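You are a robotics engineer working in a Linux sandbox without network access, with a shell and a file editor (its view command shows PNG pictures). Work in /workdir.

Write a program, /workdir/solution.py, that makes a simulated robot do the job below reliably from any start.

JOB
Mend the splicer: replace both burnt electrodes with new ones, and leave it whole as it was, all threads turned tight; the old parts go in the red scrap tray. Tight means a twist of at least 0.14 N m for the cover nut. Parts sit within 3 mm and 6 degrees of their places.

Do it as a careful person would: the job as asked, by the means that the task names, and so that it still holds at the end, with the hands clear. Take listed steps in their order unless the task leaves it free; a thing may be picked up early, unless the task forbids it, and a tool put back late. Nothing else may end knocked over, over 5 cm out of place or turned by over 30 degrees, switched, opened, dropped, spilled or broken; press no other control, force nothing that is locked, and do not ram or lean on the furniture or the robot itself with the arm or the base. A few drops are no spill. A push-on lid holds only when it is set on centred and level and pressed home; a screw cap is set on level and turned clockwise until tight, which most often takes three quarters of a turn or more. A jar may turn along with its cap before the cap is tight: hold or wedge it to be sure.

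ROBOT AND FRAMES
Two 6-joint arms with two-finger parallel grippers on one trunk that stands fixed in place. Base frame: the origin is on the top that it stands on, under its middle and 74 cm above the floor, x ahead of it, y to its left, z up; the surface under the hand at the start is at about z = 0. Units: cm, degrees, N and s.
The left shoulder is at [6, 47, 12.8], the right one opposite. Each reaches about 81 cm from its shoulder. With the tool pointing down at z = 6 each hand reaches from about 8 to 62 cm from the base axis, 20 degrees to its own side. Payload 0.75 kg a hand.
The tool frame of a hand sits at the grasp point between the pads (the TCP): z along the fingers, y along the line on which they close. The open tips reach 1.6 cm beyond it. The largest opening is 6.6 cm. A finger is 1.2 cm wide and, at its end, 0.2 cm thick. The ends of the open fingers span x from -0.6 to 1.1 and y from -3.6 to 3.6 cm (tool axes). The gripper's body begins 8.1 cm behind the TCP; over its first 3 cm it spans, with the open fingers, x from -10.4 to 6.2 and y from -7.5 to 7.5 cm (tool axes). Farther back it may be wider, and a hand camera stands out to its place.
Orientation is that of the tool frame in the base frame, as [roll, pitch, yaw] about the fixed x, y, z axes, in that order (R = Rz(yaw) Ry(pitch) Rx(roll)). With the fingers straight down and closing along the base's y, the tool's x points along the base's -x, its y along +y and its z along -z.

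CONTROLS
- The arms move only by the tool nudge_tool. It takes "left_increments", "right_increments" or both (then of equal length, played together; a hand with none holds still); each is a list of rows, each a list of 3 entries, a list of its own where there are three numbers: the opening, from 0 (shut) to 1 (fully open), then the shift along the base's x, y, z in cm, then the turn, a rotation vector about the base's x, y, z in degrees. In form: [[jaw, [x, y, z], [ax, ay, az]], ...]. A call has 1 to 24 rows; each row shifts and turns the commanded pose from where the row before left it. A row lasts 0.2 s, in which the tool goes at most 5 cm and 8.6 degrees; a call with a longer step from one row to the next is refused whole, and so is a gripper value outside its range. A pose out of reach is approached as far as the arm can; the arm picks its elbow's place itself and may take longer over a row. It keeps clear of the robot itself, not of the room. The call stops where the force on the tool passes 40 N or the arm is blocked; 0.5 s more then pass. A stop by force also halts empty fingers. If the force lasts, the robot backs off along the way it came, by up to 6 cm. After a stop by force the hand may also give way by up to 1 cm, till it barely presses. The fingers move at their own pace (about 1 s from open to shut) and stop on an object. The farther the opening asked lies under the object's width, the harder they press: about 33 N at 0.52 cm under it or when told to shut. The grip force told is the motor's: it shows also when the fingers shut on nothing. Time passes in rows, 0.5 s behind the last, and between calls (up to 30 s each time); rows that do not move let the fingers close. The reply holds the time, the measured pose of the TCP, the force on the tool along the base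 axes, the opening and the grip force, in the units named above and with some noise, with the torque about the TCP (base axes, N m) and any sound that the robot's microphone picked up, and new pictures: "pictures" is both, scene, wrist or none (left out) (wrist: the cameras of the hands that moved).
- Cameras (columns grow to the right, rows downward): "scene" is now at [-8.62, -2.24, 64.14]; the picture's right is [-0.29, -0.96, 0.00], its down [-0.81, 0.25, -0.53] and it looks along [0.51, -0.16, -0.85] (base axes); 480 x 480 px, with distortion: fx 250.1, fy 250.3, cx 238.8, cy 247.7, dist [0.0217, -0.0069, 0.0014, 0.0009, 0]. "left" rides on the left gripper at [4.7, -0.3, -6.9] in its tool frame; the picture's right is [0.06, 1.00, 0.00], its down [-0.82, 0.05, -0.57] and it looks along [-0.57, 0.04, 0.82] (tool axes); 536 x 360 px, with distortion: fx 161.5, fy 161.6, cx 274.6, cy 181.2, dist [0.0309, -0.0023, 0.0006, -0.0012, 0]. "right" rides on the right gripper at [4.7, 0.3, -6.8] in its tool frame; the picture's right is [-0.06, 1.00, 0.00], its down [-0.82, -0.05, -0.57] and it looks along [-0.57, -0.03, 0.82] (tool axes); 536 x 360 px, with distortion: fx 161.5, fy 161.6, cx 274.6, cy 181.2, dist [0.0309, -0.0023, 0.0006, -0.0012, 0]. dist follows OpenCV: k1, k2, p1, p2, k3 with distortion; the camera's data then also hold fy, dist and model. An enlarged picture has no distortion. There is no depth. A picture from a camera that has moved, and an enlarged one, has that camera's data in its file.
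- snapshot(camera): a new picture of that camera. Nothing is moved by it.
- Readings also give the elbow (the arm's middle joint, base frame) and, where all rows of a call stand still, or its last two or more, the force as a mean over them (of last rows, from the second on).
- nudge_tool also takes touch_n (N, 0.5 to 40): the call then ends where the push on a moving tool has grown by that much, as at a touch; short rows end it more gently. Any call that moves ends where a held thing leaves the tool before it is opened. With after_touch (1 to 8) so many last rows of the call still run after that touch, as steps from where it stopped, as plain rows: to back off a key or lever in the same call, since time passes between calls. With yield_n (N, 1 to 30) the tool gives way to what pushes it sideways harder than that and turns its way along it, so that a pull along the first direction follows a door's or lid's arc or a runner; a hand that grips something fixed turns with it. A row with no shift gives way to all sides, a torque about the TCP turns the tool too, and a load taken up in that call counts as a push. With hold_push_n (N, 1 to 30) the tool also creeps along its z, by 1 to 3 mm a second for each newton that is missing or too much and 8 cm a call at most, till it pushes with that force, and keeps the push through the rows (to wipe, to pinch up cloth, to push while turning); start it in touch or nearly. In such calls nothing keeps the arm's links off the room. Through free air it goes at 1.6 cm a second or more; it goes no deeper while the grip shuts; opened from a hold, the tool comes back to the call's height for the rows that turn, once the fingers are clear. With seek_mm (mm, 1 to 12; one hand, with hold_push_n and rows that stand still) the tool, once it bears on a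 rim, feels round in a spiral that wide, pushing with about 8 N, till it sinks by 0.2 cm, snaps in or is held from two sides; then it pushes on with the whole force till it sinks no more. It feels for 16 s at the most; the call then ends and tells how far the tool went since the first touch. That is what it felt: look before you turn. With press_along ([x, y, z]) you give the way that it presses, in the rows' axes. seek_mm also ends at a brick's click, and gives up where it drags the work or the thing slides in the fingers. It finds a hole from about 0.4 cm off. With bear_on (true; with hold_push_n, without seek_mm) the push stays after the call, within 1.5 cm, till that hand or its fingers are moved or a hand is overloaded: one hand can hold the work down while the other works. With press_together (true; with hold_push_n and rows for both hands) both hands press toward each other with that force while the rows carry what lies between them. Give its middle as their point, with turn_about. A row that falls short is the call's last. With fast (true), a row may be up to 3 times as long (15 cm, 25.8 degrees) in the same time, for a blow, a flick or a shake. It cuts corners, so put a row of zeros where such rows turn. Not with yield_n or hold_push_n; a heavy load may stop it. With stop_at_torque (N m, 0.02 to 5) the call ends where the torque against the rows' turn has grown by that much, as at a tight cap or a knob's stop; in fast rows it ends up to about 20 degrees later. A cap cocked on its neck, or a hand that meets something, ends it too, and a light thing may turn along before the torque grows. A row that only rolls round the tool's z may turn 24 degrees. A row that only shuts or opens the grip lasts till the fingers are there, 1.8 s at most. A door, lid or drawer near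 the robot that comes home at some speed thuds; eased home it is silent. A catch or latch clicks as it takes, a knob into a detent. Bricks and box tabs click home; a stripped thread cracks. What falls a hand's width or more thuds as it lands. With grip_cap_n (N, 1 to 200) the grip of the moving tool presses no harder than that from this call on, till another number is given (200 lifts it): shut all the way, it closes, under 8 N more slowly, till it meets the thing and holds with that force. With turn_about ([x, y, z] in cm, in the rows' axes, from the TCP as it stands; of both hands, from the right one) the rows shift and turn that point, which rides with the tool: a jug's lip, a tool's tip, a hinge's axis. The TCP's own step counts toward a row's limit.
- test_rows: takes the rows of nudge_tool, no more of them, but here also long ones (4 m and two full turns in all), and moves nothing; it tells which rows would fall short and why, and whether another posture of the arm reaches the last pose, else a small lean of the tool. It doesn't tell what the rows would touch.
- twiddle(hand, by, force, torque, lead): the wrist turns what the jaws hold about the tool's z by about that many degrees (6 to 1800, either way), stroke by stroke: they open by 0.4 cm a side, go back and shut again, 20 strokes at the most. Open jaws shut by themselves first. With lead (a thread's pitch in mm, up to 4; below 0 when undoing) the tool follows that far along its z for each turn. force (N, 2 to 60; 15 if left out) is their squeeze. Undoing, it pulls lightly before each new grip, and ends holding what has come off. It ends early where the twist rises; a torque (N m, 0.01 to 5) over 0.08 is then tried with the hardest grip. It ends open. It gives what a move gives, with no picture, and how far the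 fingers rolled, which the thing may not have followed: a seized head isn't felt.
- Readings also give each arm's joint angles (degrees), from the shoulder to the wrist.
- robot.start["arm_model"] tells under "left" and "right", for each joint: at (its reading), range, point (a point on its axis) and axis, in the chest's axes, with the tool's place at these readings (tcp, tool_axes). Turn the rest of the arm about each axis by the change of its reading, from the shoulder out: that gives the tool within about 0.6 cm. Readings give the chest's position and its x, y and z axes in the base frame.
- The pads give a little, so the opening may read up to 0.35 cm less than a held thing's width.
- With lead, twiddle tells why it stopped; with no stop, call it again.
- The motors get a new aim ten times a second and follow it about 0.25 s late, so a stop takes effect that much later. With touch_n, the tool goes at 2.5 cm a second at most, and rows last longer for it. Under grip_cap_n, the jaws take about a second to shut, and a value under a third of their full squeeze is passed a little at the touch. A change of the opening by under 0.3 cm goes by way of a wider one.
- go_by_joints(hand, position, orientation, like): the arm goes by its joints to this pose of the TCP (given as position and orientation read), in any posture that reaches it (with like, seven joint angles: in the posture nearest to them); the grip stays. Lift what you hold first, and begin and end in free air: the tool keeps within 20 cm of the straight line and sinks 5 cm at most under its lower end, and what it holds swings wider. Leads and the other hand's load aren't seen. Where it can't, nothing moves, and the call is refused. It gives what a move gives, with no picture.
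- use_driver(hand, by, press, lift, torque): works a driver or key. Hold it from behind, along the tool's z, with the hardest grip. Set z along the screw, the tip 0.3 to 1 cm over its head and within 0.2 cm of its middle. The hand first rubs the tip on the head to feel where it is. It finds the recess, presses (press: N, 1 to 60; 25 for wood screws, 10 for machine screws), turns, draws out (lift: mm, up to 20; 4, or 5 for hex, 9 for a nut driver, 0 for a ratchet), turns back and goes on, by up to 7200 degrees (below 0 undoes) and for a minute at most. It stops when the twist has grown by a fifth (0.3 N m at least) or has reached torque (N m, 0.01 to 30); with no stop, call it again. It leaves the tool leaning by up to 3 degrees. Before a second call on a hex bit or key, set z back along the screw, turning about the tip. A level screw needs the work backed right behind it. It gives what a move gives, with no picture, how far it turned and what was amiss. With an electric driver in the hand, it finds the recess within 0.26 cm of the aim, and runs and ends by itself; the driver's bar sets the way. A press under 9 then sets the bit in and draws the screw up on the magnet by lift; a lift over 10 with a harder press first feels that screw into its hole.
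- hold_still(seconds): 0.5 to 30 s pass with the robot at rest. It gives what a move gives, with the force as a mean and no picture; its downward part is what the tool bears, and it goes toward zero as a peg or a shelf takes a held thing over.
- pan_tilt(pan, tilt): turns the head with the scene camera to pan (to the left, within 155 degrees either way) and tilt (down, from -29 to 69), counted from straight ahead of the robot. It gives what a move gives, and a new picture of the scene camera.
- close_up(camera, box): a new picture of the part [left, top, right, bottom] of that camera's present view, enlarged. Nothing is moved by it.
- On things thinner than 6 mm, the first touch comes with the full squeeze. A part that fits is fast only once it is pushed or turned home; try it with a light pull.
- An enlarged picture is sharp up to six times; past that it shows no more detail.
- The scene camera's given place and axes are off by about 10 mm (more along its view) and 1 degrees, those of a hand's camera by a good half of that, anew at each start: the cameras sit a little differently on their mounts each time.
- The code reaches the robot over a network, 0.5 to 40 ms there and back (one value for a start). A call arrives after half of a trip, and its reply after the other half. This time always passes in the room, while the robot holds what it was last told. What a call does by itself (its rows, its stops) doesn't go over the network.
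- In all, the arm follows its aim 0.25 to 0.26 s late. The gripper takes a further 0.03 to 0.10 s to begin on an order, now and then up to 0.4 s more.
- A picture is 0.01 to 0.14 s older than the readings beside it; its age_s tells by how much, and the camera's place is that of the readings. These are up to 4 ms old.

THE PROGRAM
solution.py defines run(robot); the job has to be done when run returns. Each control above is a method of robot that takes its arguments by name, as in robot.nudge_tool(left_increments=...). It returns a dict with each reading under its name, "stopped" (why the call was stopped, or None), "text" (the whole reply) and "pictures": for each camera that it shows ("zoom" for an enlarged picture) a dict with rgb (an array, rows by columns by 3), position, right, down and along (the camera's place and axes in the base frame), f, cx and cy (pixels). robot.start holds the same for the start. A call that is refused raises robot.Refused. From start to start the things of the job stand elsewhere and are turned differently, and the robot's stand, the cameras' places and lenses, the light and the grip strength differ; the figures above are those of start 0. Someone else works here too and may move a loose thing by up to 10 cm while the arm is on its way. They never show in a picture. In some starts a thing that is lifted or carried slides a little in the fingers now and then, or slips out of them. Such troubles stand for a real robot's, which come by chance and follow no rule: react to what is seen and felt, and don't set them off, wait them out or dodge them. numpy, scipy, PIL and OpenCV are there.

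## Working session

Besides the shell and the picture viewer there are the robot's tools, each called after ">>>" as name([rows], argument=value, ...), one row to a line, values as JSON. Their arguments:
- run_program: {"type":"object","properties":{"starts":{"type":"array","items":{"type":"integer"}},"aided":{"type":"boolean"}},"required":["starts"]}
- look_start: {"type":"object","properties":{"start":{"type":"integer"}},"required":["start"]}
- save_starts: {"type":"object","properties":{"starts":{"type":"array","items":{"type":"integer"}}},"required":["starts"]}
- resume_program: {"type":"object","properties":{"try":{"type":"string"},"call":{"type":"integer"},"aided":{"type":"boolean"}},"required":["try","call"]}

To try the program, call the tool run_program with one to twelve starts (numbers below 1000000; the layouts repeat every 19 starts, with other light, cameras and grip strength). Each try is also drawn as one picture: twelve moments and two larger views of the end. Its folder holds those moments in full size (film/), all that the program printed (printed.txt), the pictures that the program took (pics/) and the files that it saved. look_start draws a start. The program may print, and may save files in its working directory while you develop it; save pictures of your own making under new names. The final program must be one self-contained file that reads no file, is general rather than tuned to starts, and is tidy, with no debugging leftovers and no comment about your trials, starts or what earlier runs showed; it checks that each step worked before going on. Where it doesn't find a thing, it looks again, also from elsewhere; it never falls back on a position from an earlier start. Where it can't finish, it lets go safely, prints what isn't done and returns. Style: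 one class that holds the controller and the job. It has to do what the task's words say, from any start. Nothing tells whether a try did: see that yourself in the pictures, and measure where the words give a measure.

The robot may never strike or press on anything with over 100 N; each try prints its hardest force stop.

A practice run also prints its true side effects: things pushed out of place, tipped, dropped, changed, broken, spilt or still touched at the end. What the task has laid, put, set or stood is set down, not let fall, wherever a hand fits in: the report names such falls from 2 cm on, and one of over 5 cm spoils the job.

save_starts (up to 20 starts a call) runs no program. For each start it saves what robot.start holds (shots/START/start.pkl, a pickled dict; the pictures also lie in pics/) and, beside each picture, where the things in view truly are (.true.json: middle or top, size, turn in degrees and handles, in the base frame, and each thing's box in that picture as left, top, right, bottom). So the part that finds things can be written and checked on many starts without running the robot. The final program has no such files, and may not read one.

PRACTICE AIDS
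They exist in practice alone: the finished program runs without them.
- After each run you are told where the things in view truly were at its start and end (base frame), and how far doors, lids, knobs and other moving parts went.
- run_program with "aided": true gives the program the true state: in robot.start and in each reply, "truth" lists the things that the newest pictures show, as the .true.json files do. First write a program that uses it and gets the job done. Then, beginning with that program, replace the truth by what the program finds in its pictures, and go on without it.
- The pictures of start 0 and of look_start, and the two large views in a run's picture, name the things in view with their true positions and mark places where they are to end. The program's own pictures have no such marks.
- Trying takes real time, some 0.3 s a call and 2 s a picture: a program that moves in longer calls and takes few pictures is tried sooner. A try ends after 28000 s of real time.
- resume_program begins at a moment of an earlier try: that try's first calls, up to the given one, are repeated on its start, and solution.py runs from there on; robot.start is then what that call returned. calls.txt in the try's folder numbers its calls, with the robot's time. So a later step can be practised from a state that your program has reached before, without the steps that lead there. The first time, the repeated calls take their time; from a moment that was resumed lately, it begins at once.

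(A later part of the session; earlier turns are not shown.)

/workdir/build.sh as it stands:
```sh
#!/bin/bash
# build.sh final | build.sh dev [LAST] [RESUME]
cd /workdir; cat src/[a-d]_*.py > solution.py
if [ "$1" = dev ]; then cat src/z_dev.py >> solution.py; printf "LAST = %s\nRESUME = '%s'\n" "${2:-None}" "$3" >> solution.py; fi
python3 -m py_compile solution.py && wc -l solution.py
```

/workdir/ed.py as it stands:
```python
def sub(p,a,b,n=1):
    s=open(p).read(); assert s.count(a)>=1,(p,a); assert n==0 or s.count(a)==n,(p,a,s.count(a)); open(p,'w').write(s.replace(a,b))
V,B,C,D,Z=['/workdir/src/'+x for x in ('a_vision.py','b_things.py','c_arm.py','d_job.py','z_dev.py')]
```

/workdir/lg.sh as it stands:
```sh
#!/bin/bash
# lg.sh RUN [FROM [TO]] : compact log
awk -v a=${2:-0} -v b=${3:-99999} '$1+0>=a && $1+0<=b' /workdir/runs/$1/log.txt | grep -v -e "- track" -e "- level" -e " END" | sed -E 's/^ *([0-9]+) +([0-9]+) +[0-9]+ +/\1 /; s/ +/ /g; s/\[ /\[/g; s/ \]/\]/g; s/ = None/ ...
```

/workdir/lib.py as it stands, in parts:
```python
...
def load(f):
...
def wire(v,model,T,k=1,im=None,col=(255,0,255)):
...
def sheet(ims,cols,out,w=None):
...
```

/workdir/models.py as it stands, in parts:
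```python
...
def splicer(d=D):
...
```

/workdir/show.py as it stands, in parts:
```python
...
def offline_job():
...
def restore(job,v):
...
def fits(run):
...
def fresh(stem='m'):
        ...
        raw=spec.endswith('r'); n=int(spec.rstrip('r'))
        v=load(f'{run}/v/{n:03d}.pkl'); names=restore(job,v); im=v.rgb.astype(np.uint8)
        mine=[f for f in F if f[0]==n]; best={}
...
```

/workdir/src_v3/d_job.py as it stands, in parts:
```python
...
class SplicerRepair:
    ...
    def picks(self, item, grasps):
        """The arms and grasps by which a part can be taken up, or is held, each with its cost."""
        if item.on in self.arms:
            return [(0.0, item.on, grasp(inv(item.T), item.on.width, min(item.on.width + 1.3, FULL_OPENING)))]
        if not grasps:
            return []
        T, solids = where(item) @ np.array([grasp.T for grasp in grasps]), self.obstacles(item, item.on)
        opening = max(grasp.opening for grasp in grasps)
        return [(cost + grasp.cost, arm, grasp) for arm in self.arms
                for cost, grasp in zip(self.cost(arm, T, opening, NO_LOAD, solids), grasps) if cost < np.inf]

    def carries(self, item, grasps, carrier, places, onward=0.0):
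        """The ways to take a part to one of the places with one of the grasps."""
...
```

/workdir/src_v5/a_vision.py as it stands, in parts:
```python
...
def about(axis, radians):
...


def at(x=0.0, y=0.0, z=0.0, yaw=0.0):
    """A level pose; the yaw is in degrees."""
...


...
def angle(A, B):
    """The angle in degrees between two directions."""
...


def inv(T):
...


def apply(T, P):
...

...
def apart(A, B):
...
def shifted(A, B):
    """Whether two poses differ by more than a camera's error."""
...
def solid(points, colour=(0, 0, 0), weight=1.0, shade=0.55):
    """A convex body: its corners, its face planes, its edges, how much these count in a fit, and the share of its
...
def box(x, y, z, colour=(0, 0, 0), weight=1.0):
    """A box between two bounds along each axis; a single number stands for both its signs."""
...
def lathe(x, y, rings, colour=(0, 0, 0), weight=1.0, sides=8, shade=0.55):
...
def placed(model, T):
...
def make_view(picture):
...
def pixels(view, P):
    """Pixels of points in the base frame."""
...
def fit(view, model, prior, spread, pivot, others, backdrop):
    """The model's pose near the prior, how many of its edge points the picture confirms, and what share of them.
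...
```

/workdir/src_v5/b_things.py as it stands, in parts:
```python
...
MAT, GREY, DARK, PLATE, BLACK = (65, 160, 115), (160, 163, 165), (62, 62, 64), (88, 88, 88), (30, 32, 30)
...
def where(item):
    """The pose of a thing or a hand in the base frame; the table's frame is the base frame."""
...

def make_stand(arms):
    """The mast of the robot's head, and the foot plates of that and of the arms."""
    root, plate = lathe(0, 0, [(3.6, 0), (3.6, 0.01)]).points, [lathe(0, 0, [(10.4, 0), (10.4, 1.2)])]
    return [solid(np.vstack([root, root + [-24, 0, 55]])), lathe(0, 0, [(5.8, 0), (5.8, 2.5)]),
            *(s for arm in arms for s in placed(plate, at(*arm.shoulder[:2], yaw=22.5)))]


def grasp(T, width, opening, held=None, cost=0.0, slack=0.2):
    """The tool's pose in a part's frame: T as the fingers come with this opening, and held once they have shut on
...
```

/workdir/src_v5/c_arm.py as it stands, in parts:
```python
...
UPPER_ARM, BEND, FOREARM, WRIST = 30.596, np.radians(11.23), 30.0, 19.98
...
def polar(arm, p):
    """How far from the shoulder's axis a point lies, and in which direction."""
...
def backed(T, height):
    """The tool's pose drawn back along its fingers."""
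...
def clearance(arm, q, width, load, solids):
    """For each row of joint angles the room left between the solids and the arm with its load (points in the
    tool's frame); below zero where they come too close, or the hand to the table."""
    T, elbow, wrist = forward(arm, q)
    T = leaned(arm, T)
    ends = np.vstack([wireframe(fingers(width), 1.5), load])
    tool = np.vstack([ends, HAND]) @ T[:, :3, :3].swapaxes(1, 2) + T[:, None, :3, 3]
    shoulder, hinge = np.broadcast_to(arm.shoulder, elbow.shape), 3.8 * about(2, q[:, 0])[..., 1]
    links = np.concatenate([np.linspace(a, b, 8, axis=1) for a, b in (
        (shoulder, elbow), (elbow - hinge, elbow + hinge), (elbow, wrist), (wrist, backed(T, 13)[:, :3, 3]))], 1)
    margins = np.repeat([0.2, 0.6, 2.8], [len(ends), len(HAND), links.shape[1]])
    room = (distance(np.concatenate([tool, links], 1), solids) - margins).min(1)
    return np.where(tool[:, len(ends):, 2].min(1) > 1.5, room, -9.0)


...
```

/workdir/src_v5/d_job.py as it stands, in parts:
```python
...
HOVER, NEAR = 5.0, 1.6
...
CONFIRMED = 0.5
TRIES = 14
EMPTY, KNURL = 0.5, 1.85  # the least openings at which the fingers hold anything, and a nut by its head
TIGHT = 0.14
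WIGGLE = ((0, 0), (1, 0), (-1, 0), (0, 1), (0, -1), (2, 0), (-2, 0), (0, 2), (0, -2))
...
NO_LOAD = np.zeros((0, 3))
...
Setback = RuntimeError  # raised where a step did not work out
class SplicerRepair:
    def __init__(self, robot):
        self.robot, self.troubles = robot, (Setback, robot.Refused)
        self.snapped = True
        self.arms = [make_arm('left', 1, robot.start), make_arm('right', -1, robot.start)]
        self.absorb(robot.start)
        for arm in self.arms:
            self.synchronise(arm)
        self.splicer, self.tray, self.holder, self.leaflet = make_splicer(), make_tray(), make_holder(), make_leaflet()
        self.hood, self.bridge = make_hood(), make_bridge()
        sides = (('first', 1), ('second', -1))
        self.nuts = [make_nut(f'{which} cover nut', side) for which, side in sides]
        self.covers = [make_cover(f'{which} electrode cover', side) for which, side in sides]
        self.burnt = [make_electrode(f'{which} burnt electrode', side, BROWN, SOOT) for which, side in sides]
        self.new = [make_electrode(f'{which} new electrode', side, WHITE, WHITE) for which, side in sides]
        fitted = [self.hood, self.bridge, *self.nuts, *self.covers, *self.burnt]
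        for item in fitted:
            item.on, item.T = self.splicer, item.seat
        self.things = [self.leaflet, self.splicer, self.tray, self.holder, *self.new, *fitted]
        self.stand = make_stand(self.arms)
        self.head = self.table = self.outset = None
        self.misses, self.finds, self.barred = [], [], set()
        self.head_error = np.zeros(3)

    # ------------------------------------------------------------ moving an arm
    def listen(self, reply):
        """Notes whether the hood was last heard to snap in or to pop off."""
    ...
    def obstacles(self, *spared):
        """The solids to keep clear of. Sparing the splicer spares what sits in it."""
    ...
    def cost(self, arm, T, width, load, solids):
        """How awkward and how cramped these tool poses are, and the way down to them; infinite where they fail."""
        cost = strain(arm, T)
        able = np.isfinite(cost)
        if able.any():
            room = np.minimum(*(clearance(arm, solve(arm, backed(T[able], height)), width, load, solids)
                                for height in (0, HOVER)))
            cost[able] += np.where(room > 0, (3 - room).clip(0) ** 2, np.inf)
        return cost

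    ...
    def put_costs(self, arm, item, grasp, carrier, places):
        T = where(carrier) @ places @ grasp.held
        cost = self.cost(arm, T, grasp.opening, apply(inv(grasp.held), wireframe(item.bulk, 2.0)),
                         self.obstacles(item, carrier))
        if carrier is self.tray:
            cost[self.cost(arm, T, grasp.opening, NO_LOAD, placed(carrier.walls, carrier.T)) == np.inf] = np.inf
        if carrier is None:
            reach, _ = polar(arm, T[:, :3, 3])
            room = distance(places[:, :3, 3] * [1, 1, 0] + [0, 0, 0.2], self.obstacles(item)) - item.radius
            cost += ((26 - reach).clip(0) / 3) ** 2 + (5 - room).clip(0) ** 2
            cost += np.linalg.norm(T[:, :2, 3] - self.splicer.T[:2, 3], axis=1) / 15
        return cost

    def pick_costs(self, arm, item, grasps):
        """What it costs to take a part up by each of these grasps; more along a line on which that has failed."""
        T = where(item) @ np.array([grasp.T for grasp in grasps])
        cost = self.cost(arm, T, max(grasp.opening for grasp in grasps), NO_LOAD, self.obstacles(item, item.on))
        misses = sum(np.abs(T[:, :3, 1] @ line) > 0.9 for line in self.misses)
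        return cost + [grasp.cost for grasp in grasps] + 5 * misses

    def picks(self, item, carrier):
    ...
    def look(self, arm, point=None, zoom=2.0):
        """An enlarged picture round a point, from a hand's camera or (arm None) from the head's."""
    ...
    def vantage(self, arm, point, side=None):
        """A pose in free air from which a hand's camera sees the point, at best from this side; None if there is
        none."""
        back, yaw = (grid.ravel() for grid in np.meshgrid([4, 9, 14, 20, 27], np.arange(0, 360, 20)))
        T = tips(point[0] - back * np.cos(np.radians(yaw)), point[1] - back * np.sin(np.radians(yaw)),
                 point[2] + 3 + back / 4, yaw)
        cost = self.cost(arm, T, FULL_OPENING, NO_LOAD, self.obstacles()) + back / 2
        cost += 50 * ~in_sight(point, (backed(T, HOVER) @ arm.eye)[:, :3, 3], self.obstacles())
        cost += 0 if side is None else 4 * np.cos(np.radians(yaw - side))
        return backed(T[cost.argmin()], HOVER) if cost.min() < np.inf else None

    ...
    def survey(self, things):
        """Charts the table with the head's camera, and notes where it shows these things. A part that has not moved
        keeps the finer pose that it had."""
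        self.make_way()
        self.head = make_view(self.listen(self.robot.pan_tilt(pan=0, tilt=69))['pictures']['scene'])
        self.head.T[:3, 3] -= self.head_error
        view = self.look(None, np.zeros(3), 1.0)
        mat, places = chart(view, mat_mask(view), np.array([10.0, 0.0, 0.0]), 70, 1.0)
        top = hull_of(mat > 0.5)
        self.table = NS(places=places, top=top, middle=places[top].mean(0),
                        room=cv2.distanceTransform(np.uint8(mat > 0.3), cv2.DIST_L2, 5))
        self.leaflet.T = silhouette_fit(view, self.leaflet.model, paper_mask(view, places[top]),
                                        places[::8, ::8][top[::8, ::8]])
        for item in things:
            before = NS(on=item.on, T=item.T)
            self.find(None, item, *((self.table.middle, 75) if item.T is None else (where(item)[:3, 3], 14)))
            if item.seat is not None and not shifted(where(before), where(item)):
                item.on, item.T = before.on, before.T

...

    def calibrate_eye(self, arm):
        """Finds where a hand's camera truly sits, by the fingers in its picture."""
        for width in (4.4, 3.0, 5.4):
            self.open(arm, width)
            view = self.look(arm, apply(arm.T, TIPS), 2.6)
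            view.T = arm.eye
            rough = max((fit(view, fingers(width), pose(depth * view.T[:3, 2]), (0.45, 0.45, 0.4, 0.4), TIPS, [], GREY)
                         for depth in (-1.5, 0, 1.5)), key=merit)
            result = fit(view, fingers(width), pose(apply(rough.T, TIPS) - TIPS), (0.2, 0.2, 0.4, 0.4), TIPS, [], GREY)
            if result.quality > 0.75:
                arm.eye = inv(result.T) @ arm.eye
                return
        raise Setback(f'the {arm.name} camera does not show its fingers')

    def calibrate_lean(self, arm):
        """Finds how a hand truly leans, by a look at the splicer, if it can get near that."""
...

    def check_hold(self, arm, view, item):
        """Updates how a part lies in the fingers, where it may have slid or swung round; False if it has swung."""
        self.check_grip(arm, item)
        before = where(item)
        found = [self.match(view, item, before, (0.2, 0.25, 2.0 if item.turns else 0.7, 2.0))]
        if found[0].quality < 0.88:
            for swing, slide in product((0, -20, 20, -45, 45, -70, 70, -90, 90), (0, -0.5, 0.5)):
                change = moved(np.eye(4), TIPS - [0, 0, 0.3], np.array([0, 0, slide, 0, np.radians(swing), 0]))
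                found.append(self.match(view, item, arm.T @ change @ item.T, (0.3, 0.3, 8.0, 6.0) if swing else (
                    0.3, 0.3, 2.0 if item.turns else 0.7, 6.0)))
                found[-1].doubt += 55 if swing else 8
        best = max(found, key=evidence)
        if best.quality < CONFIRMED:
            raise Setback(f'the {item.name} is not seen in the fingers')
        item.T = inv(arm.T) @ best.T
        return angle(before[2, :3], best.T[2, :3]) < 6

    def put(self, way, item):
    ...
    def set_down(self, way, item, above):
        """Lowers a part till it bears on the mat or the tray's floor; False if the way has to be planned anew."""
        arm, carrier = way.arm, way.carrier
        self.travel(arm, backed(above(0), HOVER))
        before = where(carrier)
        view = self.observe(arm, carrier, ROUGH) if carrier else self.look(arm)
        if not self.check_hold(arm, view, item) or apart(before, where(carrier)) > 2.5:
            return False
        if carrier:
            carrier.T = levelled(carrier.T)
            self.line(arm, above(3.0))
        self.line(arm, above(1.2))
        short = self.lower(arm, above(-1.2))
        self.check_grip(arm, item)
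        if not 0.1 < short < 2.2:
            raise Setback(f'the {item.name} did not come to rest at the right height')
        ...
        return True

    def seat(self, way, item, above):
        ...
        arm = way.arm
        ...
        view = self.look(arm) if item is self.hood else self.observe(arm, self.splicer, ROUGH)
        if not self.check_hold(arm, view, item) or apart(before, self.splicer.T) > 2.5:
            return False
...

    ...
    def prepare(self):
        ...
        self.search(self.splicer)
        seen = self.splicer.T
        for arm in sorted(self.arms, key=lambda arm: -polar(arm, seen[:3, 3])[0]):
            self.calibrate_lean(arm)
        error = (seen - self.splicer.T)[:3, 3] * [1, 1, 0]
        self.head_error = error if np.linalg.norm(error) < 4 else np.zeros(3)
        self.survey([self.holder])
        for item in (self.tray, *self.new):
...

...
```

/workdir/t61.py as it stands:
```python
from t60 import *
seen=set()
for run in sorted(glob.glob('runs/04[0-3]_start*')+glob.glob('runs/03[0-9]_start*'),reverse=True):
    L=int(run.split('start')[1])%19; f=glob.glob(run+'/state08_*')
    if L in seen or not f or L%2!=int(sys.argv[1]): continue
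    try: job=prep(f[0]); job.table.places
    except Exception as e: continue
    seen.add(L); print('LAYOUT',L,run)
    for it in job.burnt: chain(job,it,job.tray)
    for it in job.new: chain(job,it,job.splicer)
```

```bash
cd /workdir && cat > e1.py <<'E'
from ed import *
sub(B,'''def make_stand(arms):
    """The mast of the robot's head, and the foot plates of that and of the arms."""
    root, plate = lathe(0, 0, [(3.6, 0), (3.6, 0.01)]).points, [lathe(0, 0, [(10.4, 0), (10.4, 1.2)])]
    return [solid(np.vstack([root, root + [-24, 0, 55]])), lathe(0, 0, [(5.8, 0), (5.8, 2.5)]),
            *(s for arm in arms for s in placed(plate, at(*arm.shoulder[:2], yaw=22.5)))]
''','''def make_foot(arm):
    """An arm's foot plate, and two blocks in place of what hides its rear and outer edges."""
    out = np.sign(arm.shoulder[1])
    plate = placed([lathe(0, 0, [(11.4, 0), (11.4, 0.6)], DARK)], at(yaw=22.5))
    screens = [box((-20, 0), 6.5, (0, 6), DARK, 0), box(12, (2 * out, 14 * out), (0, 6), DARK, 0)]
    return placed(plate + screens, at(*arm.shoulder[:2]))


def make_stand(arms):
    """The mast of the robot's head, and the foot plates of that and of the arms."""
    root = lathe(0, 0, [(3.6, 0), (3.6, 0.01)]).points
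    return [solid(np.vstack([root, root + [-24, 0, 55]])), lathe(0, 0, [(5.8, 0), (5.8, 2.5)]),
            *(make_foot(arm)[0] for arm in arms)]
''')
sub(C,'''    links = np.concatenate([np.linspace(a, b, 8, axis=1) for a, b in (
        (shoulder, elbow), (elbow - hinge, elbow + hinge), (elbow, wrist), (wrist, backed(T, 13)[:, :3, 3]))], 1)
''','''    knee = shoulder + UPPER_ARM * np.cos(BEND) * (about(2, q[:, 0]) @ about(1, q[:, 1]))[..., 2]
    links = np.concatenate([np.linspace(a, b, count, axis=1) for a, b, count in (
        (shoulder, knee, 12), (elbow - hinge, elbow + hinge, 5), (elbow, wrist, 12),
        (wrist, backed(T, 13)[:, :3, 3], 4))], 1)
''')
sub(D,'''TRIES = 14
''','''TRIES = 14
CRAMPED = 200  # the cost of a pose that uses up the safety margins, as a last resort
''')
sub(D,'''        self.head_error = np.zeros(3)
''','')
sub(D,'''            cost[able] += np.where(room > 0, (3 - room).clip(0) ** 2, np.inf)
''','''            cost[able] += np.select([room > 0, room > -0.6], [(3 - room).clip(0) ** 2, CRAMPED * (1 - room)], np.inf)
''')
sub(D,'''placed(carrier.walls, carrier.T)) == np.inf] = np.inf''','''placed(carrier.walls, carrier.T)) >= CRAMPED] = np.inf''')
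sub(D,'''        return backed(T[cost.argmin()], HOVER) if cost.min() < np.inf else None''','''        return backed(T[cost.argmin()], HOVER) if cost.min() < CRAMPED else None''')
sub(D,'''        T = where(item) @ np.array([grasp.T for grasp in grasps])
        cost = self.cost(arm, T, max(grasp.opening for grasp in grasps), NO_LOAD, self.obstacles(item, item.on))
        misses = sum(np.abs(T[:, :3, 1] @ line) > 0.9 for line in self.misses)
        return cost + [grasp.cost for grasp in grasps] + 5 * misses
''','''        T, solids = where(item) @ np.array([grasp.T for grasp in grasps]), self.obstacles(item, item.on)
        openings, cost = np.transpose([(grasp.opening, grasp.cost) for grasp in grasps])
        for opening in set(openings):
            cost[openings == opening] += self.cost(arm, T[openings == opening], opening, NO_LOAD, solids)
        return cost + 5 * sum(np.abs(T[:, :3, 1] @ line) > 0.9 for line in self.misses)
''')
sub(D,'''        self.head = make_view(self.listen(self.robot.pan_tilt(pan=0, tilt=69))['pictures']['scene'])
        self.head.T[:3, 3] -= self.head_error
''','''        if self.head is None:
            self.calibrate_head()
''')
sub(D,'''    def calibrate_eye(self, arm):''','''    def calibrate_head(self):
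        """Turns the head's camera to the table, and finds where it truly sits by the arms' feet in its picture."""
        self.head = make_view(self.listen(self.robot.pan_tilt(pan=0, tilt=69))['pictures']['scene'])
        view, feet = self.look(None, np.zeros(3), 1.0), [s for arm in self.arms for s in make_foot(arm)]
        result = fit(view, feet, np.eye(4), (1.0, 1.5, 1.0, 1.0), view.T[:3, 3], [], MAT)
        if result.quality > CONFIRMED:
            self.head.T = inv(result.T) @ self.head.T

    def calibrate_eye(self, arm):''')
sub(D,'''        seen = self.splicer.T
        for arm in sorted(self.arms, key=lambda arm: -polar(arm, seen[:3, 3])[0]):
            self.calibrate_lean(arm)
        error = (seen - self.splicer.T)[:3, 3] * [1, 1, 0]
        self.head_error = error if np.linalg.norm(error) < 4 else np.zeros(3)
''','''        for arm in sorted(self.arms, key=lambda arm: -polar(arm, self.splicer.T[:3, 3])[0]):
            self.calibrate_lean(arm)
''')
sub(D,'''    def check_hold(self, arm, view, item):
        """Updates how a part lies in the fingers, where it may have slid or swung round; False if it has swung."""
''','''    def check_hold(self, arm, view, item, exact=True):
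        """Updates how a part lies in the fingers, where it may have slid or swung round; False if it has swung. Unless
        it has to be placed exactly, it is enough that the fingers feel it."""
''')
sub(D,'''        if best.quality < CONFIRMED:
            raise Setback(f'the {item.name} is not seen in the fingers')
        item.T = inv(arm.T) @ best.T
        return angle(before[2, :3], best.T[2, :3]) < 6
''','''        if best.quality > CONFIRMED:
            item.T = inv(arm.T) @ best.T
        elif exact:
            raise Setback(f'the {item.name} is not seen in the fingers')
        return angle(before[2, :3], where(item)[2, :3]) < 6
''')
sub(D,'''        if not self.check_hold(arm, view, item) or apart(before, where(carrier)) > 2.5:''','''        if not self.check_hold(arm, view, item, exact=False) or shifted(before, where(carrier)):''')
sub(D,'''        if not self.check_hold(arm, view, item) or apart(before, self.splicer.T) > 2.5:''','''        if not self.check_hold(arm, view, item) or shifted(before, self.splicer.T):''')
E
python3 e1.py && ./build.sh dev && ls runs/046_start82/*.pkl && W=190 ./lg.sh 046_start82 | grep -n "=====\|SETBACK" | tail -30
```

```text
2021 solution.py
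runs/046_start82/sends.pkl
runs/046_start82/state01_55.pkl
runs/046_start82/state02_90.pkl
runs/046_start82/state03_96.pkl
runs/046_start82/state04_134.pkl
runs/046_start82/state05_258.pkl
runs/046_start82/state06_371.pkl
runs/046_start82/state07_410.pkl
runs/046_start82/state08_444.pkl
runs/046_start82/state09_483.pkl
runs/046_start82/state10_522.pkl
runs/046_start82/state11_566.pkl
runs/046_start82/state12_615.pkl
runs/046_start82/state13_669.pkl
runs/046_start82/state14_715.pkl
72:90 ===== 2 look into the splicer
76:96 ===== 3 take off the mirror bridge
101:134 ===== 4 take off the first cover nut
163:258 ===== 5 take off the second cover nut
225:371 ===== 6 take off the first el cover
250:410 ===== 7 take off the second el cover
275:444 ===== 8 scrap the first burnt el
302:483 ===== 9 scrap the second burnt el
329:522 ===== 10 fit the first new el
359:566 ===== 11 fit the second new el
391:615 ===== 12 put back the first el cover
422:669 ===== 13 put back the second el cover
452:715 ===== 14 put back the first cover nut
461:728 SETBACK in pick first cover nut : the first cover nut is not where it was
498:790 SETBACK in check_hold right v159 first cover nut : the first cover nut is not seen in the fingers
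518:813 SETBACK in check_hold right v173 first cover nut : the first cover nut is not seen in the fingers
538:836 SETBACK in check_hold right v187 first cover nut : the first cover nut is not seen in the fingers
558:859 SETBACK in check_hold right v201 first cover nut : the first cover nut is not seen in the fingers
578:882 SETBACK in check_hold right v215 first cover nut : the first cover nut is not seen in the fingers
598:905 SETBACK in check_hold right v229 first cover nut : the first cover nut is not seen in the fingers
618:928 SETBACK in check_hold right v243 first cover nut : the first cover nut is not seen in the fingers
638:951 SETBACK in check_hold right v257 first cover nut : the first cover nut is not seen in the fingers
658:974 SETBACK in check_hold right v271 first cover nut : the first cover nut is not seen in the fingers
678:997 SETBACK in check_hold right v285 first cover nut : the first cover nut is not seen in the fingers
698:1020 SETBACK in check_hold right v299 first cover nut : the first cover nut is not seen in the fingers
718:1043 SETBACK in check_hold right v313 first cover nut : the first cover nut is not seen in the fingers
738:1066 SETBACK in check_hold right v327 first cover nut : the first cover nut is not seen in the fingers
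745:1071 SETBACK in check_hold right v328 first cover nut : the first cover nut is not seen in the fingers
765:1094 SETBACK in check_hold right v342 first cover nut : the first cover nut is not seen in the fingers
841: if _S.setbacks > MAXSET: log('SETBACK in', text, ':', e); raise SystemError('too many setbacks')
```

```bash
cd /workdir && (timeout 500 python3 t61.py 0 > o0.txt 2>&1 & timeout 500 python3 t61.py 1 > o1.txt 2>&1; wait); grep -c . o0.txt o1.txt; grep -h "LAYOUT\|FAIL\|Error" o0.txt o1.txt | tr '\n' ';'; echo; awk '{for(i=1;i<=NF;i++) if($i=="left"||$i=="right") {if($(i+1)>25) print FILENAME, $0}}' o0.txt o1.txt | cut -c1-200
```

```text
o0.txt:60
o1.txt:48
LAYOUT 10 runs/043_start67;LAYOUT 6 runs/043_start63;   FAIL there is no way to take the second new electrode to its place [27] 14s;LAYOUT 2 runs/043_start59;LAYOUT 0 runs/043_start57;LAYOUT 12 runs/043_start50;LAYOUT 18 runs/042_start56;LAYOUT 16 runs/042_start54;LAYOUT 8 runs/042_start46;LAYOUT 4 runs/042_start42;LAYOUT 14 runs/041_start52;LAYOUT 7 runs/043_start64;LAYOUT 5 runs/043_start62;LAYOUT 3 runs/043_start60;LAYOUT 1 runs/043_start58;LAYOUT 13 runs/043_start51;LAYOUT 9 runs/043_start47;LAYOUT 17 runs/042_start55;LAYOUT 15 runs/042_start53;LAYOUT 11 runs/042_start49;
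o0.txt    first new electrode right 33.1 grasp [   0.     0.     0.9   36.4   21.  -115.6] w1.2 to None [ 33. -31.   0.   0.   0. 180.] [13] 5s
o0.txt    first burnt electrode right 49.1 grasp [  0.    0.    0.8   0.  -25.    0. ] w1.6 to None [ 3. 14.  0.  0.  0. 90.] [11] 7s
o0.txt    second burnt electrode right 52.1 grasp [  0.    0.    0.8  39.   -0.  175.7] w1.6 to None [  3.  14.   0.  -0.  -0. -90.] [11] 5s
o0.txt    first new electrode left 63.7 grasp [ 0.  -0.   0.3 -0.   0.  90. ] w1.2 to None [ 3. 14.  0.  0.  0. 90.] [11] 14s
o0.txt    first new electrode right 37.5 grasp [  0.    0.    0.8   0.  -25.    0. ] w1.6 to splicer [0. 3. 0. 0. 0. 0.] [10] 11s
o0.txt    second new electrode left 57.8 grasp [ 0.  -0.   0.3 -0.   0.  90. ] w1.2 to None [  3.  14.   0.  -0.  -0. -90.] [8] 4s
o0.txt    second new electrode right 40.3 grasp [  0.    0.    0.8  39.   -0.  175.7] w1.6 to splicer [  0.  -3.   0.   0.   0. 180.] [7] 4s
o0.txt    second new electrode right 28.8 grasp [ -0.   -0.    0.6  27.3  27.3 -87. ] w1.2 to None [ 57. -43.   0.   0.   0.   0.] [13] 4s
o1.txt    first new electrode right 241.4 grasp [  0.   -0.    0.6   3.1 -11.8  29.9] w1.6 to None [ 42. -49.   0.  -0.  -0. -90.] [13] 8s
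```

```bash
cd /workdir && ./build.sh dev 15 /workdir/runs/046_start82/state14_715.pkl && W=170 ./lg.sh 046_start82 715 795 | cut -c1-170 | tail -48
```

```text
2021 solution.py
715 > move first cover nut splicer
719 match v125 splicer q 0.89 d 1.0 [15.8 -4.29 10.4 0.21 0.78 -101.01] shift [0.15 0.18 -0.07]
720 chart v126
722 - plan first cover nut splicer = 
722 > pick first cover nut
725 - travel right [45.41 -45.65 5.18 -0.1 0.06 -90.2] 
726 match v127 first cover nut q 0.95 d 2.0 [44.99 -45.96 0. 0.24 0.13 178.79] shift [-0.41 -0. 0.54]
728 match v128 first cover nut q 0.16 d 2.0 [44.86 -45.72 -0.08 0.23 0.15 178.76] shift [-0.13 0.23 -0.08]
728 SETBACK in pick first cover nut : the first cover nut is not where it was
728 > recover first cover nut
729 > survey [6]
733 > find None splicer [15.66 -4.47 10.47] 14
735 < find = True on None [16.01 -4.32 10. -0. -0. -101.03]
735 > find None scrap tray [18.13 -25.94 0.43] 14
737 < find = True on None [18.64 -25.94 0. 0. 0. -89.99]
737 > find None el holder [4.63 -22.07 0.12] 14
739 < find = True on None [4.95 -22.41 0. -0. -0. -90.11]
739 > find None wind hood [36.07 -33.9 0.02] 14
741 < find = True on None [35.31 -33.23 -0.52 -0.83 0.38 -178.]
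741 > find None mirror bridge [33.08 -48.93 0.08] 14
743 < find = True on None [32.08 -47.66 -0.28 -0.07 0.38 -87.79]
743 > find None second cover nut [30.02 -54.91 0.01] 14
745 < find = True on None [29.04 -53.45 -0.45 -0.41 0.11 89.51]
745 > retrieve first cover nut False
745 > leads first cover nut
746 match v142 splicer q 0.88 d 1.8 [15.81 -4.29 10.39 0.24 0.77 -101.] shift [-0.2 0.03 0.39]
747 chart v143
747 < leads = [1.8 2.7 1.7] | [38.7 -51.6 0.] 
751 > find right first cover nut [44.99 -45.96 0.] 13.00 [45. -46. 0.] (0.8, 0.3, 0.8, 12.0)
764 < find = True on None [39.82 -53.36 1.85 -48.65 -173.3 -0.08]
764 < retrieve = True 
770 - plan first cover nut splicer = 
770 > pick first cover nut
773 - travel right [41.77 -53.94 5.22 3.47 23.82 -16.11] 
774 match v157 first cover nut q 0.97 d 0.6 [40.09 -53.53 1.61 -48.31 -173.08 -0.56] shift [0.27 -0.17 -0.25]
776 match v158 first cover nut q 1.00 d 0.0 [40.07 -53.53 1.59 -49.12 -173.02 -0.41] shift [-0.02 -0. -0.02]
779 - settle right [40.58 -53.68 1.58 3.49 23.82 -16.45] calls 3 err [-0.08 -0.02 0.01]
783 - lower right [40.07 -53.53 0.39 3.49 23.82 -16.45] 0.50 = -0.03 calls 4 err [0.02 0.07 0.06]
783 - settle right [40.07 -53.53 0.39 3.49 23.82 -16.45] calls 0 err [0.02 0.07 0.06]
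785 - shut right first cover nut g2.1 w 2.03 tw -0.02 q5 2.0 lag -0.17 z 1.68
786 < pick = True 
786 > put first cover nut
786 > set_down first cover nut 
789 - travel right [45.05 -48.2 4.92 32.48 -33.27 85.37] 
790 match v159 first cover nut q 0.39 d 0.3 [45.02 -49.7 5.35 -87.32 86.36 56.17] shift [0.02 -0.07 -0.1]
790 SETBACK in check_hold right v159 first cover nut : the first cover nut is not seen in the fingers
790 > recover first cover nut
791 > survey [6]
```

>>> resume_program(try="runs/046_start82", call=715)

```text
start 82: the program ran to its end; ended at 1635 s after 483 calls; force stops 0; side effects: none; picture: runs/047_start82/film.png
truly, at the start (base frame, cm): splicer body middle [16.7, -5.4, 6.3], turned -101.0 degrees; new electrode middle [-2.5, -30.0, 0.6], turned -141.0 degrees; new electrode middle [11.6, -21.4, 0.6], turned -16.0 degrees; wind hood middle [16.8, -5.4, 12.9], turned -101.0 degrees; red scrap tray top [19.5, -27.0, 0.4], turned -90.0 degrees; red scrap tray middle [19.5, -27.0, 1.3], turned -90.0 degrees; electrode holder middle [6.0, -23.5, 0.5], turned -90.0 degrees; leaflet middle [43.7, -0.7, 13.3], turned -90.0 degrees
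truly, at the end (base frame, cm): splicer body middle [16.8, -5.4, 6.3], turned -101.0 degrees; new electrode middle [18.7, -5.8, 10.6], turned 79.0 degrees; electrode cover middle [14.1, -4.9, 10.9], turned -101.0 degrees; new electrode middle [15.1, -5.1, 10.6], turned -101.0 degrees; electrode cover middle [19.4, -5.9, 10.8], turned -101.0 degrees; mirror bridge middle [33.0, -47.8, 0.5], turned -88.0 degrees; cover nut middle [30.0, -54.5, 0.9], turned -130.0 degrees; cover nut middle [19.2, -7.7, 12.6], turned 0.0 degrees; wind hood middle [36.1, -34.3, 2.9], turned -178.0 degrees; burnt electrode middle [19.9, -24.2, 1.0], turned 118.0 degrees; burnt electrode middle [18.8, -29.3, 1.0], turned 59.0 degrees; red scrap tray top [19.5, -26.9, 0.4], turned -90.0 degrees; red scrap tray middle [19.5, -26.9, 1.3], turned -90.0 degrees; leaflet middle [43.7, -0.7, 13.3], turned -90.0 degrees; electrode holder middle [6.0, -23.5, 0.5], turned -90.0 degrees
SB 726 the first cover nut is not where it was
SB 800 the first cover nut is not where it was
SB 855 the fingers did not get hold of the first cover nut
SB 927 the first cover nut is not where it was
The first cover nut is tight at 0.23 N m.
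```

```bash
cd /workdir && W=170 ./lg.sh 047_start82 760 1010 | grep -v "settle\|survey\|> find None\|chart" | cut -c1-170
```

```text
762 < find = True on None [39.77 -53.34 1.87 -0.9 180. -0.02]
762 < retrieve = True 
768 - plan first cover nut splicer = 
768 > pick first cover nut
771 - travel right [41.74 -53.84 5.24 3.01 23.87 -14.22] 
772 match v33 first cover nut q 0.97 d 0.8 [40.1 -53.5 1.58 1.42 -179.66 -0.71] shift [0.32 -0.17 -0.29]
774 match v34 first cover nut q 1.00 d 0.0 [40.09 -53.49 1.64 1.18 -179.76 -0.38] shift [-0.01 0.02 0.07]
780 - lower right [40.09 -53.49 0.44 2.98 23.88 -14.04] 0.50 = 0.01 calls 4 err [0.06 0.04 0.01]
782 - shut right first cover nut g2.1 w 2.03 tw -0.06 q5 0.2 lag -0.05 z 1.77
783 < pick = True 
783 > put first cover nut
783 > set_down first cover nut 
786 - travel right [45.09 -48.26 4.89 33. -32.68 85.56] 
787 match v35 first cover nut q 0.44 d 0.5 [45.11 -49.59 5.41 -87.15 86.5 56.3] shift [0.05 -0.08 -0.14]
787 - check_hold right v35 first cover nut = True held [0.05 -0.07 1.21 0.17 -155.98 0.22]
794 - lower right [45.07 -44.91 -0.03 33. -32.68 85.56] = 0.90 calls 6 err [-0.17 0.01 -0.95]
794 < set_down = True 
797 > find right first cover nut [45.16 -46.01 1.45] 5
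799 < find = True on None [46.01 -44.46 0.94 66.68 -70.61 67.]
800 match v38 first cover nut q 0.00 d 0.0 [46.01 -44.46 0.94 66.68 -70.61 67.] shift [0. 0. 0.]
800 SETBACK in put first cover nut : the first cover nut is not where it was
800 > recover first cover nut
807 < find = True on None [16.01 -4.32 10. -0. -0. -101.03]
809 < find = True on None [18.64 -25.94 0. -0. -0. -90.]
811 < find = True on None [4.95 -22.41 0. -0. -0. -90.01]
813 < find = True on None [35.31 -33.23 -0.52 -0.83 0.37 -178.]
815 < find = True on None [32.08 -47.66 -0.28 -0.08 0.4 -87.8]
817 < find = True on None [29.05 -53.45 -0.46 -0.43 0.12 91.4]
817 > retrieve first cover nut False
817 > leads first cover nut
818 match v52 splicer q 0.88 d 1.7 [15.81 -4.29 10.39 0.24 0.77 -101.] shift [-0.2 0.03 0.39]
819 < leads = [1.8 2.7 1.7] | [44.5 -43.9 0.] 
823 > find right first cover nut [46.01 -44.46 0.94] 13.00 [46. -44.5 0.9] (0.8, 0.3, 0.8, 12.0)
835 < find = True on None [46.16 -45.48 0.8 -67.91 70.06 68.01]
835 < retrieve = True 
841 - plan first cover nut splicer = 
841 > pick first cover nut
844 - travel right [47.7 -41.84 4.6 -17.76 31.9 56.33] 
845 match v66 first cover nut q 0.80 d 3.2 [45.5 -44.88 0.78 -67.07 70.44 68.87] shift [-0.66 0.6 -0.02]
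847 match v67 first cover nut q 0.75 d 0.2 [45.43 -44.79 0.74 -63.82 69.48 70.21] shift [-0.07 0.09 -0.04]
852 - lower right [45.49 -43.6 0.44 -17.52 32.05 55.35] 0.50 = 0.17 calls 4 err [-0.25 -0.05 -0.07]
855 SETBACK in shut right first cover nut g2.1 : the fingers did not get hold of the first cover nut
855 > recover first cover nut
862 < find = True on None [16.01 -4.32 10. -0. -0. -101.02]
864 < find = True on None [18.64 -25.94 0. 0. 0. -90.]
866 < find = True on None [4.95 -22.41 0. -0. -0. -90.02]
868 < find = True on None [35.31 -33.23 -0.52 -0.84 0.39 -177.99]
870 < find = True on None [32.08 -47.66 -0.28 -0.08 0.39 -87.79]
872 < find = True on None [29.04 -53.45 -0.45 -0.4 0.11 89.29]
872 > retrieve first cover nut False
872 > leads first cover nut
873 match v81 splicer q 0.88 d 1.7 [15.81 -4.29 10.39 0.24 0.76 -101.] shift [-0.2 0.03 0.39]
874 < leads = [1.8 2.7 1.7] | [42.8 -44. 0.] 
878 > find right first cover nut [42.82 -44.01 0.] 4.15 [42.8 -44. 0.] (0.8, 0.3, 0.8, 12.0)
880 < find = True on None [45.59 -46.49 1.08 -12.48 -89.42 -12.48]
880 < retrieve = True 
886 - plan first cover nut splicer = 
886 > pick first cover nut
890 - travel right [42.47 -46.66 5.35 34.55 4.29 -162.52] 
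891 match v85 first cover nut q 0.72 d 2.9 [45.5 -47.38 1.26 -16.92 -91.95 -14.05] shift [-0.09 -0.89 0.17]
893 match v86 first cover nut q 0.77 d 0.4 [45.49 -47.48 1.06 -19.18 -88.53 -17.76] shift [-0.01 -0.09 -0.2]
898 - lower right [44.39 -47. 0.76 36.05 2.06 -169.9] 0.50 = -0.00 calls 4 err [-0.21 -0.02 -0.1]
901 - shut right first cover nut g2.1 w 2.17 tw 0.00 q5 148.7 lag -0.06 z 2.18
902 < pick = True 
902 > put first cover nut
902 > set_down first cover nut 
906 - travel right [42.07 -54.63 5.08 32.76 -32.72 85.58] 
907 match v87 first cover nut q 0.25 d 0.1 [42.21 -55.47 4.01 -18.98 -19.02 -88.34] shift [0.05 0.05 0.01]
907 - check_hold right v87 first cover nut = False held [-0.36 0.32 0.59 8.99 12.77 -178.61]
907 < set_down = False 
907 < put = False 
912 - plan first cover nut splicer = 
912 > put first cover nut
912 > set_down first cover nut 
916 - travel right [-3.86 -13.39 5.51 8.99 12.77 -178.61] 
917 match v88 first cover nut q 0.44 d 1.4 [-3.61 -13.57 4.72 -0.03 0.42 -0.64] shift [0.23 0.02 -0.08]
917 - check_hold right v88 first cover nut = True held [-0.36 0.32 0.59 8.99 12.77 -178.61]
923 - lower right [-3.36 -12.68 -0.61 8.99 12.77 -178.61] = 1.42 calls 5 err [0.18 -0.28 -1.44]
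923 < set_down = True 
927 match v89 first cover nut q 0.00 d 0.2 [-3.21 -12.69 0.38 -0.01 0.01 -0.42] shift [-0.04 0.02 0.15]
927 SETBACK in put first cover nut : the first cover nut is not where it was
927 > recover first cover nut
934 < find = True on None [16.01 -4.32 10. -0. -0. -101.02]
936 < find = True on None [18.64 -25.94 0. -0. -0. -90.]
938 < find = True on None [4.95 -22.41 0. -0. -0. -90.01]
940 < find = True on None [35.31 -33.23 -0.52 -0.86 0.37 -178.01]
942 < find = True on None [32.08 -47.66 -0.28 -0.07 0.38 -87.78]
944 < find = True on None [29.05 -53.45 -0.46 -0.41 0.1 91.07]
944 > retrieve first cover nut False
944 > leads first cover nut
945 match v103 splicer q 0.88 d 1.7 [15.81 -4.29 10.39 0.24 0.76 -101.] shift [-0.19 0.03 0.39]
946 < leads = [1.8 2.7 1.7] | [-2.2 -12.4 0.] 
951 > find right first cover nut [-3.18 -12.71 0.23] 13.00 [-3.2 -12.7 0.2] (0.8, 0.3, 0.8, 12.0)
957 < find = True on None [-1.4 -13.21 1.08 -29.77 -86.34 -29.81]
957 < retrieve = True 
967 - plan first cover nut splicer = 
967 > pick first cover nut
971 - travel right [-2.51 -13.61 5.67 11.82 7.86 -112.59] 
972 match v111 first cover nut q 0.68 d 5.7 [-2.12 -13.48 0.8 -21.06 -78.53 -26.73] shift [-0.72 -0.27 -0.28]
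974 match v112 first cover nut q 0.67 d 2.6 [-1.56 -13.19 1.31 -18.74 -78.06 -25.04] shift [0.56 0.3 0.51]
980 - lower right [-2.38 -12.73 1.18 7.69 20.32 -103.65] 0.50 = 0.09 calls 4 err [-0.11 -0.02 -0.09]
983 - shut right first cover nut g1.8 w 1.71 tw -0.04 q5 -162.3 lag 1.06 z 2.71
984 < pick = True 
984 > put first cover nut
984 > set_down first cover nut 
989 - travel right [46.09 -47. 5.33 -8.58 27.64 -90.67] 
990 match v113 first cover nut q 0.78 d 3.1 [47.02 -46.83 4.75 1.51 -67.04 2.21] shift [0.02 0.32 -0.12]
990 - check_hold right v113 first cover nut = True held [-0.1 -0.23 0.89 -64.21 77.84 -80.66]
998 - lower right [44.14 -46.23 -0.25 -8.19 28.16 -93.17] = 0.41 calls 7 err [-0.07 0.08 -0.43]
998 < set_down = True 
1001 > find right first cover nut [45.07 -46.08 -0.07] 5
1005 < find = True on None [45.07 -45.89 1.01 2.2 -89.97 2.23]
1006 match v118 first cover nut q 0.83 d 0.4 [44.83 -45.84 0.83 0.39 -90.23 2.19] shift [-0.24 0.05 -0.18]
1006 < put = True 
1009 match v119 splicer q 0.88 d 1.8 [15.81 -4.29 10.39 0.24 0.77 -101.] shift [-0.2 0.03 0.39]
```

```bash
cd /workdir && W=170 ./lg.sh 047_start82 1009 1100 | grep -v "settle\|survey\|> find None\|chart" | cut -c1-170 | head -40; cat > t76.py <<'E'
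from show import *
job=offline_job(); run='runs/047_start82'; F=fits(run); ims=[]
for n in map(int,sys.argv[1:]):
    v=load(f'{run}/v/{n:03d}.pkl'); names=restore(job,v); nut=job.nuts[0]
    T=where(nut); mine=[f for f in F if f[0]==n and f[1]==nut.name]
    if mine: T=max(mine,key=lambda f:f[6])[5]
    u=pixels(v,apply(T,(0,0,.9))); k=2; H=130
    raw=cv2.resize(v.rgb.astype(np.uint8),None,fx=k,fy=k,interpolation=cv2.INTER_CUBIC); im=wire(v,[lathe(0,0,[(1.07,.8),(1.07,1.8)]),lathe(0,0,[(.75,0),(.75,.3)])],T,k)
    u=(np.clip(u,0,v.size)*k).astype(int)
    for a in (raw,im):
        c=np.pad(a,((H,H),(H,H),(0,0)))[u[1]:u[1]+2*H,u[0]:u[0]+2*H].copy(); cv2.putText(c,str(n),(5,20),0,.6,(255,255,0),2); ims.append(c)
out=fresh(); sheet(ims,4,out); print(out)
E
python3 t76.py 35 37 38 67 86 87 88 112
```

```text
1009 match v119 splicer q 0.88 d 1.8 [15.81 -4.29 10.39 0.24 0.77 -101.] shift [-0.2 0.03 0.39]
1016 - plan first cover nut splicer = 
1016 > pick first cover nut
1020 - travel right [41.68 -46.37 5.1 33.8 3.36 -159.92] 
1021 match v121 first cover nut q 0.82 d 2.7 [44.86 -46.67 0.75 1.63 -90.46 -0.02] shift [0.03 -0.83 -0.08]
1023 match v122 first cover nut q 0.70 d 0.3 [44.72 -46.79 0.92 0.91 -89.24 -1.08] shift [-0.14 -0.12 0.17]
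1028 - lower right [43.52 -46.79 0.62 34.07 4.54 -161.83] 0.50 = 0.05 calls 4 err [-0.05 -0.04 -0.1]
1030 - shut right first cover nut g2.1 w 2.17 tw 0.14 q5 127.1 lag -0.11 z 2.08
1031 < pick = True 
1031 > put first cover nut
1031 > set_down first cover nut 
1035 - travel right [42.1 -54.7 5. 32.88 -32.65 86.05] 
1036 match v123 first cover nut q 0.50 d 1.5 [42.02 -55.69 4.12 -19.18 -19.43 -87.99] shift [0.04 -0.15 0.24]
1036 - check_hold right v123 first cover nut = False held [-0.57 0.08 0.81 -80.99 1.95 -160.25]
1036 < set_down = False 
1036 < put = False 
1041 - plan first cover nut splicer = 
1041 > put first cover nut
1041 > set_down first cover nut 
1044 - travel right [44.99 -48.63 4.54 31.85 -33.9 85.89] 
1045 match v124 first cover nut q 0.77 d 0.0 [44.77 -49.4 3.84 -9.22 -9.04 -89.83] shift [-0. 0.01 -0.01]
1045 - check_hold right v124 first cover nut = True held [-0.55 0.08 0.81 -80.88 2.02 -160.12]
1052 - lower right [45.09 -45.29 -0.37 31.81 -33.92 86.06] = 0.89 calls 6 err [-0.14 0.01 -0.96]
1052 < set_down = True 
1055 > find right first cover nut [45.13 -46.01 -0.09] 5
1058 < find = True on None [45.32 -46.71 -0.34 -1.05 0.22 -90.53]
1059 match v128 first cover nut q 0.92 d 1.3 [45.13 -46.62 -0.62 -1.82 0.54 -90.39] shift [-0.19 0.09 -0.28]
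1059 < put = True 
1063 match v129 splicer q 0.88 d 1.7 [15.81 -4.29 10.39 0.24 0.76 -101.01] shift [-0.2 0.03 0.39]
1066 - plan first cover nut splicer = 
1066 > pick first cover nut
1069 - travel right [45.28 -46.84 5.1 0.54 1.81 89.59] 
1070 match v131 first cover nut q 0.88 d 3.7 [45.21 -45.45 -0. -1.64 0.6 -90.64] shift [0.08 1.17 0.62]
1072 match v132 first cover nut q 0.87 d 0.2 [45.22 -45.45 0.08 -1.66 0.51 -90.54] shift [0.01 0. 0.08]
1080 - lower right [45.22 -45.75 0.8 0. 0. 89.46] 0.50 = -0.06 calls 4 err [-0.12 0.06 0.05]
1083 - shut right first cover nut g2.1 w 2.03 tw -0.01 q5 -89.8 lag -0.03 z 2.43
1084 < pick = True 
1084 > put first cover nut
1084 > seat first cover nut 
1087 - travel right [18.18 -6.89 16.95 0.42 0.2 78.84] 
/workdir/pics/m40.png
```

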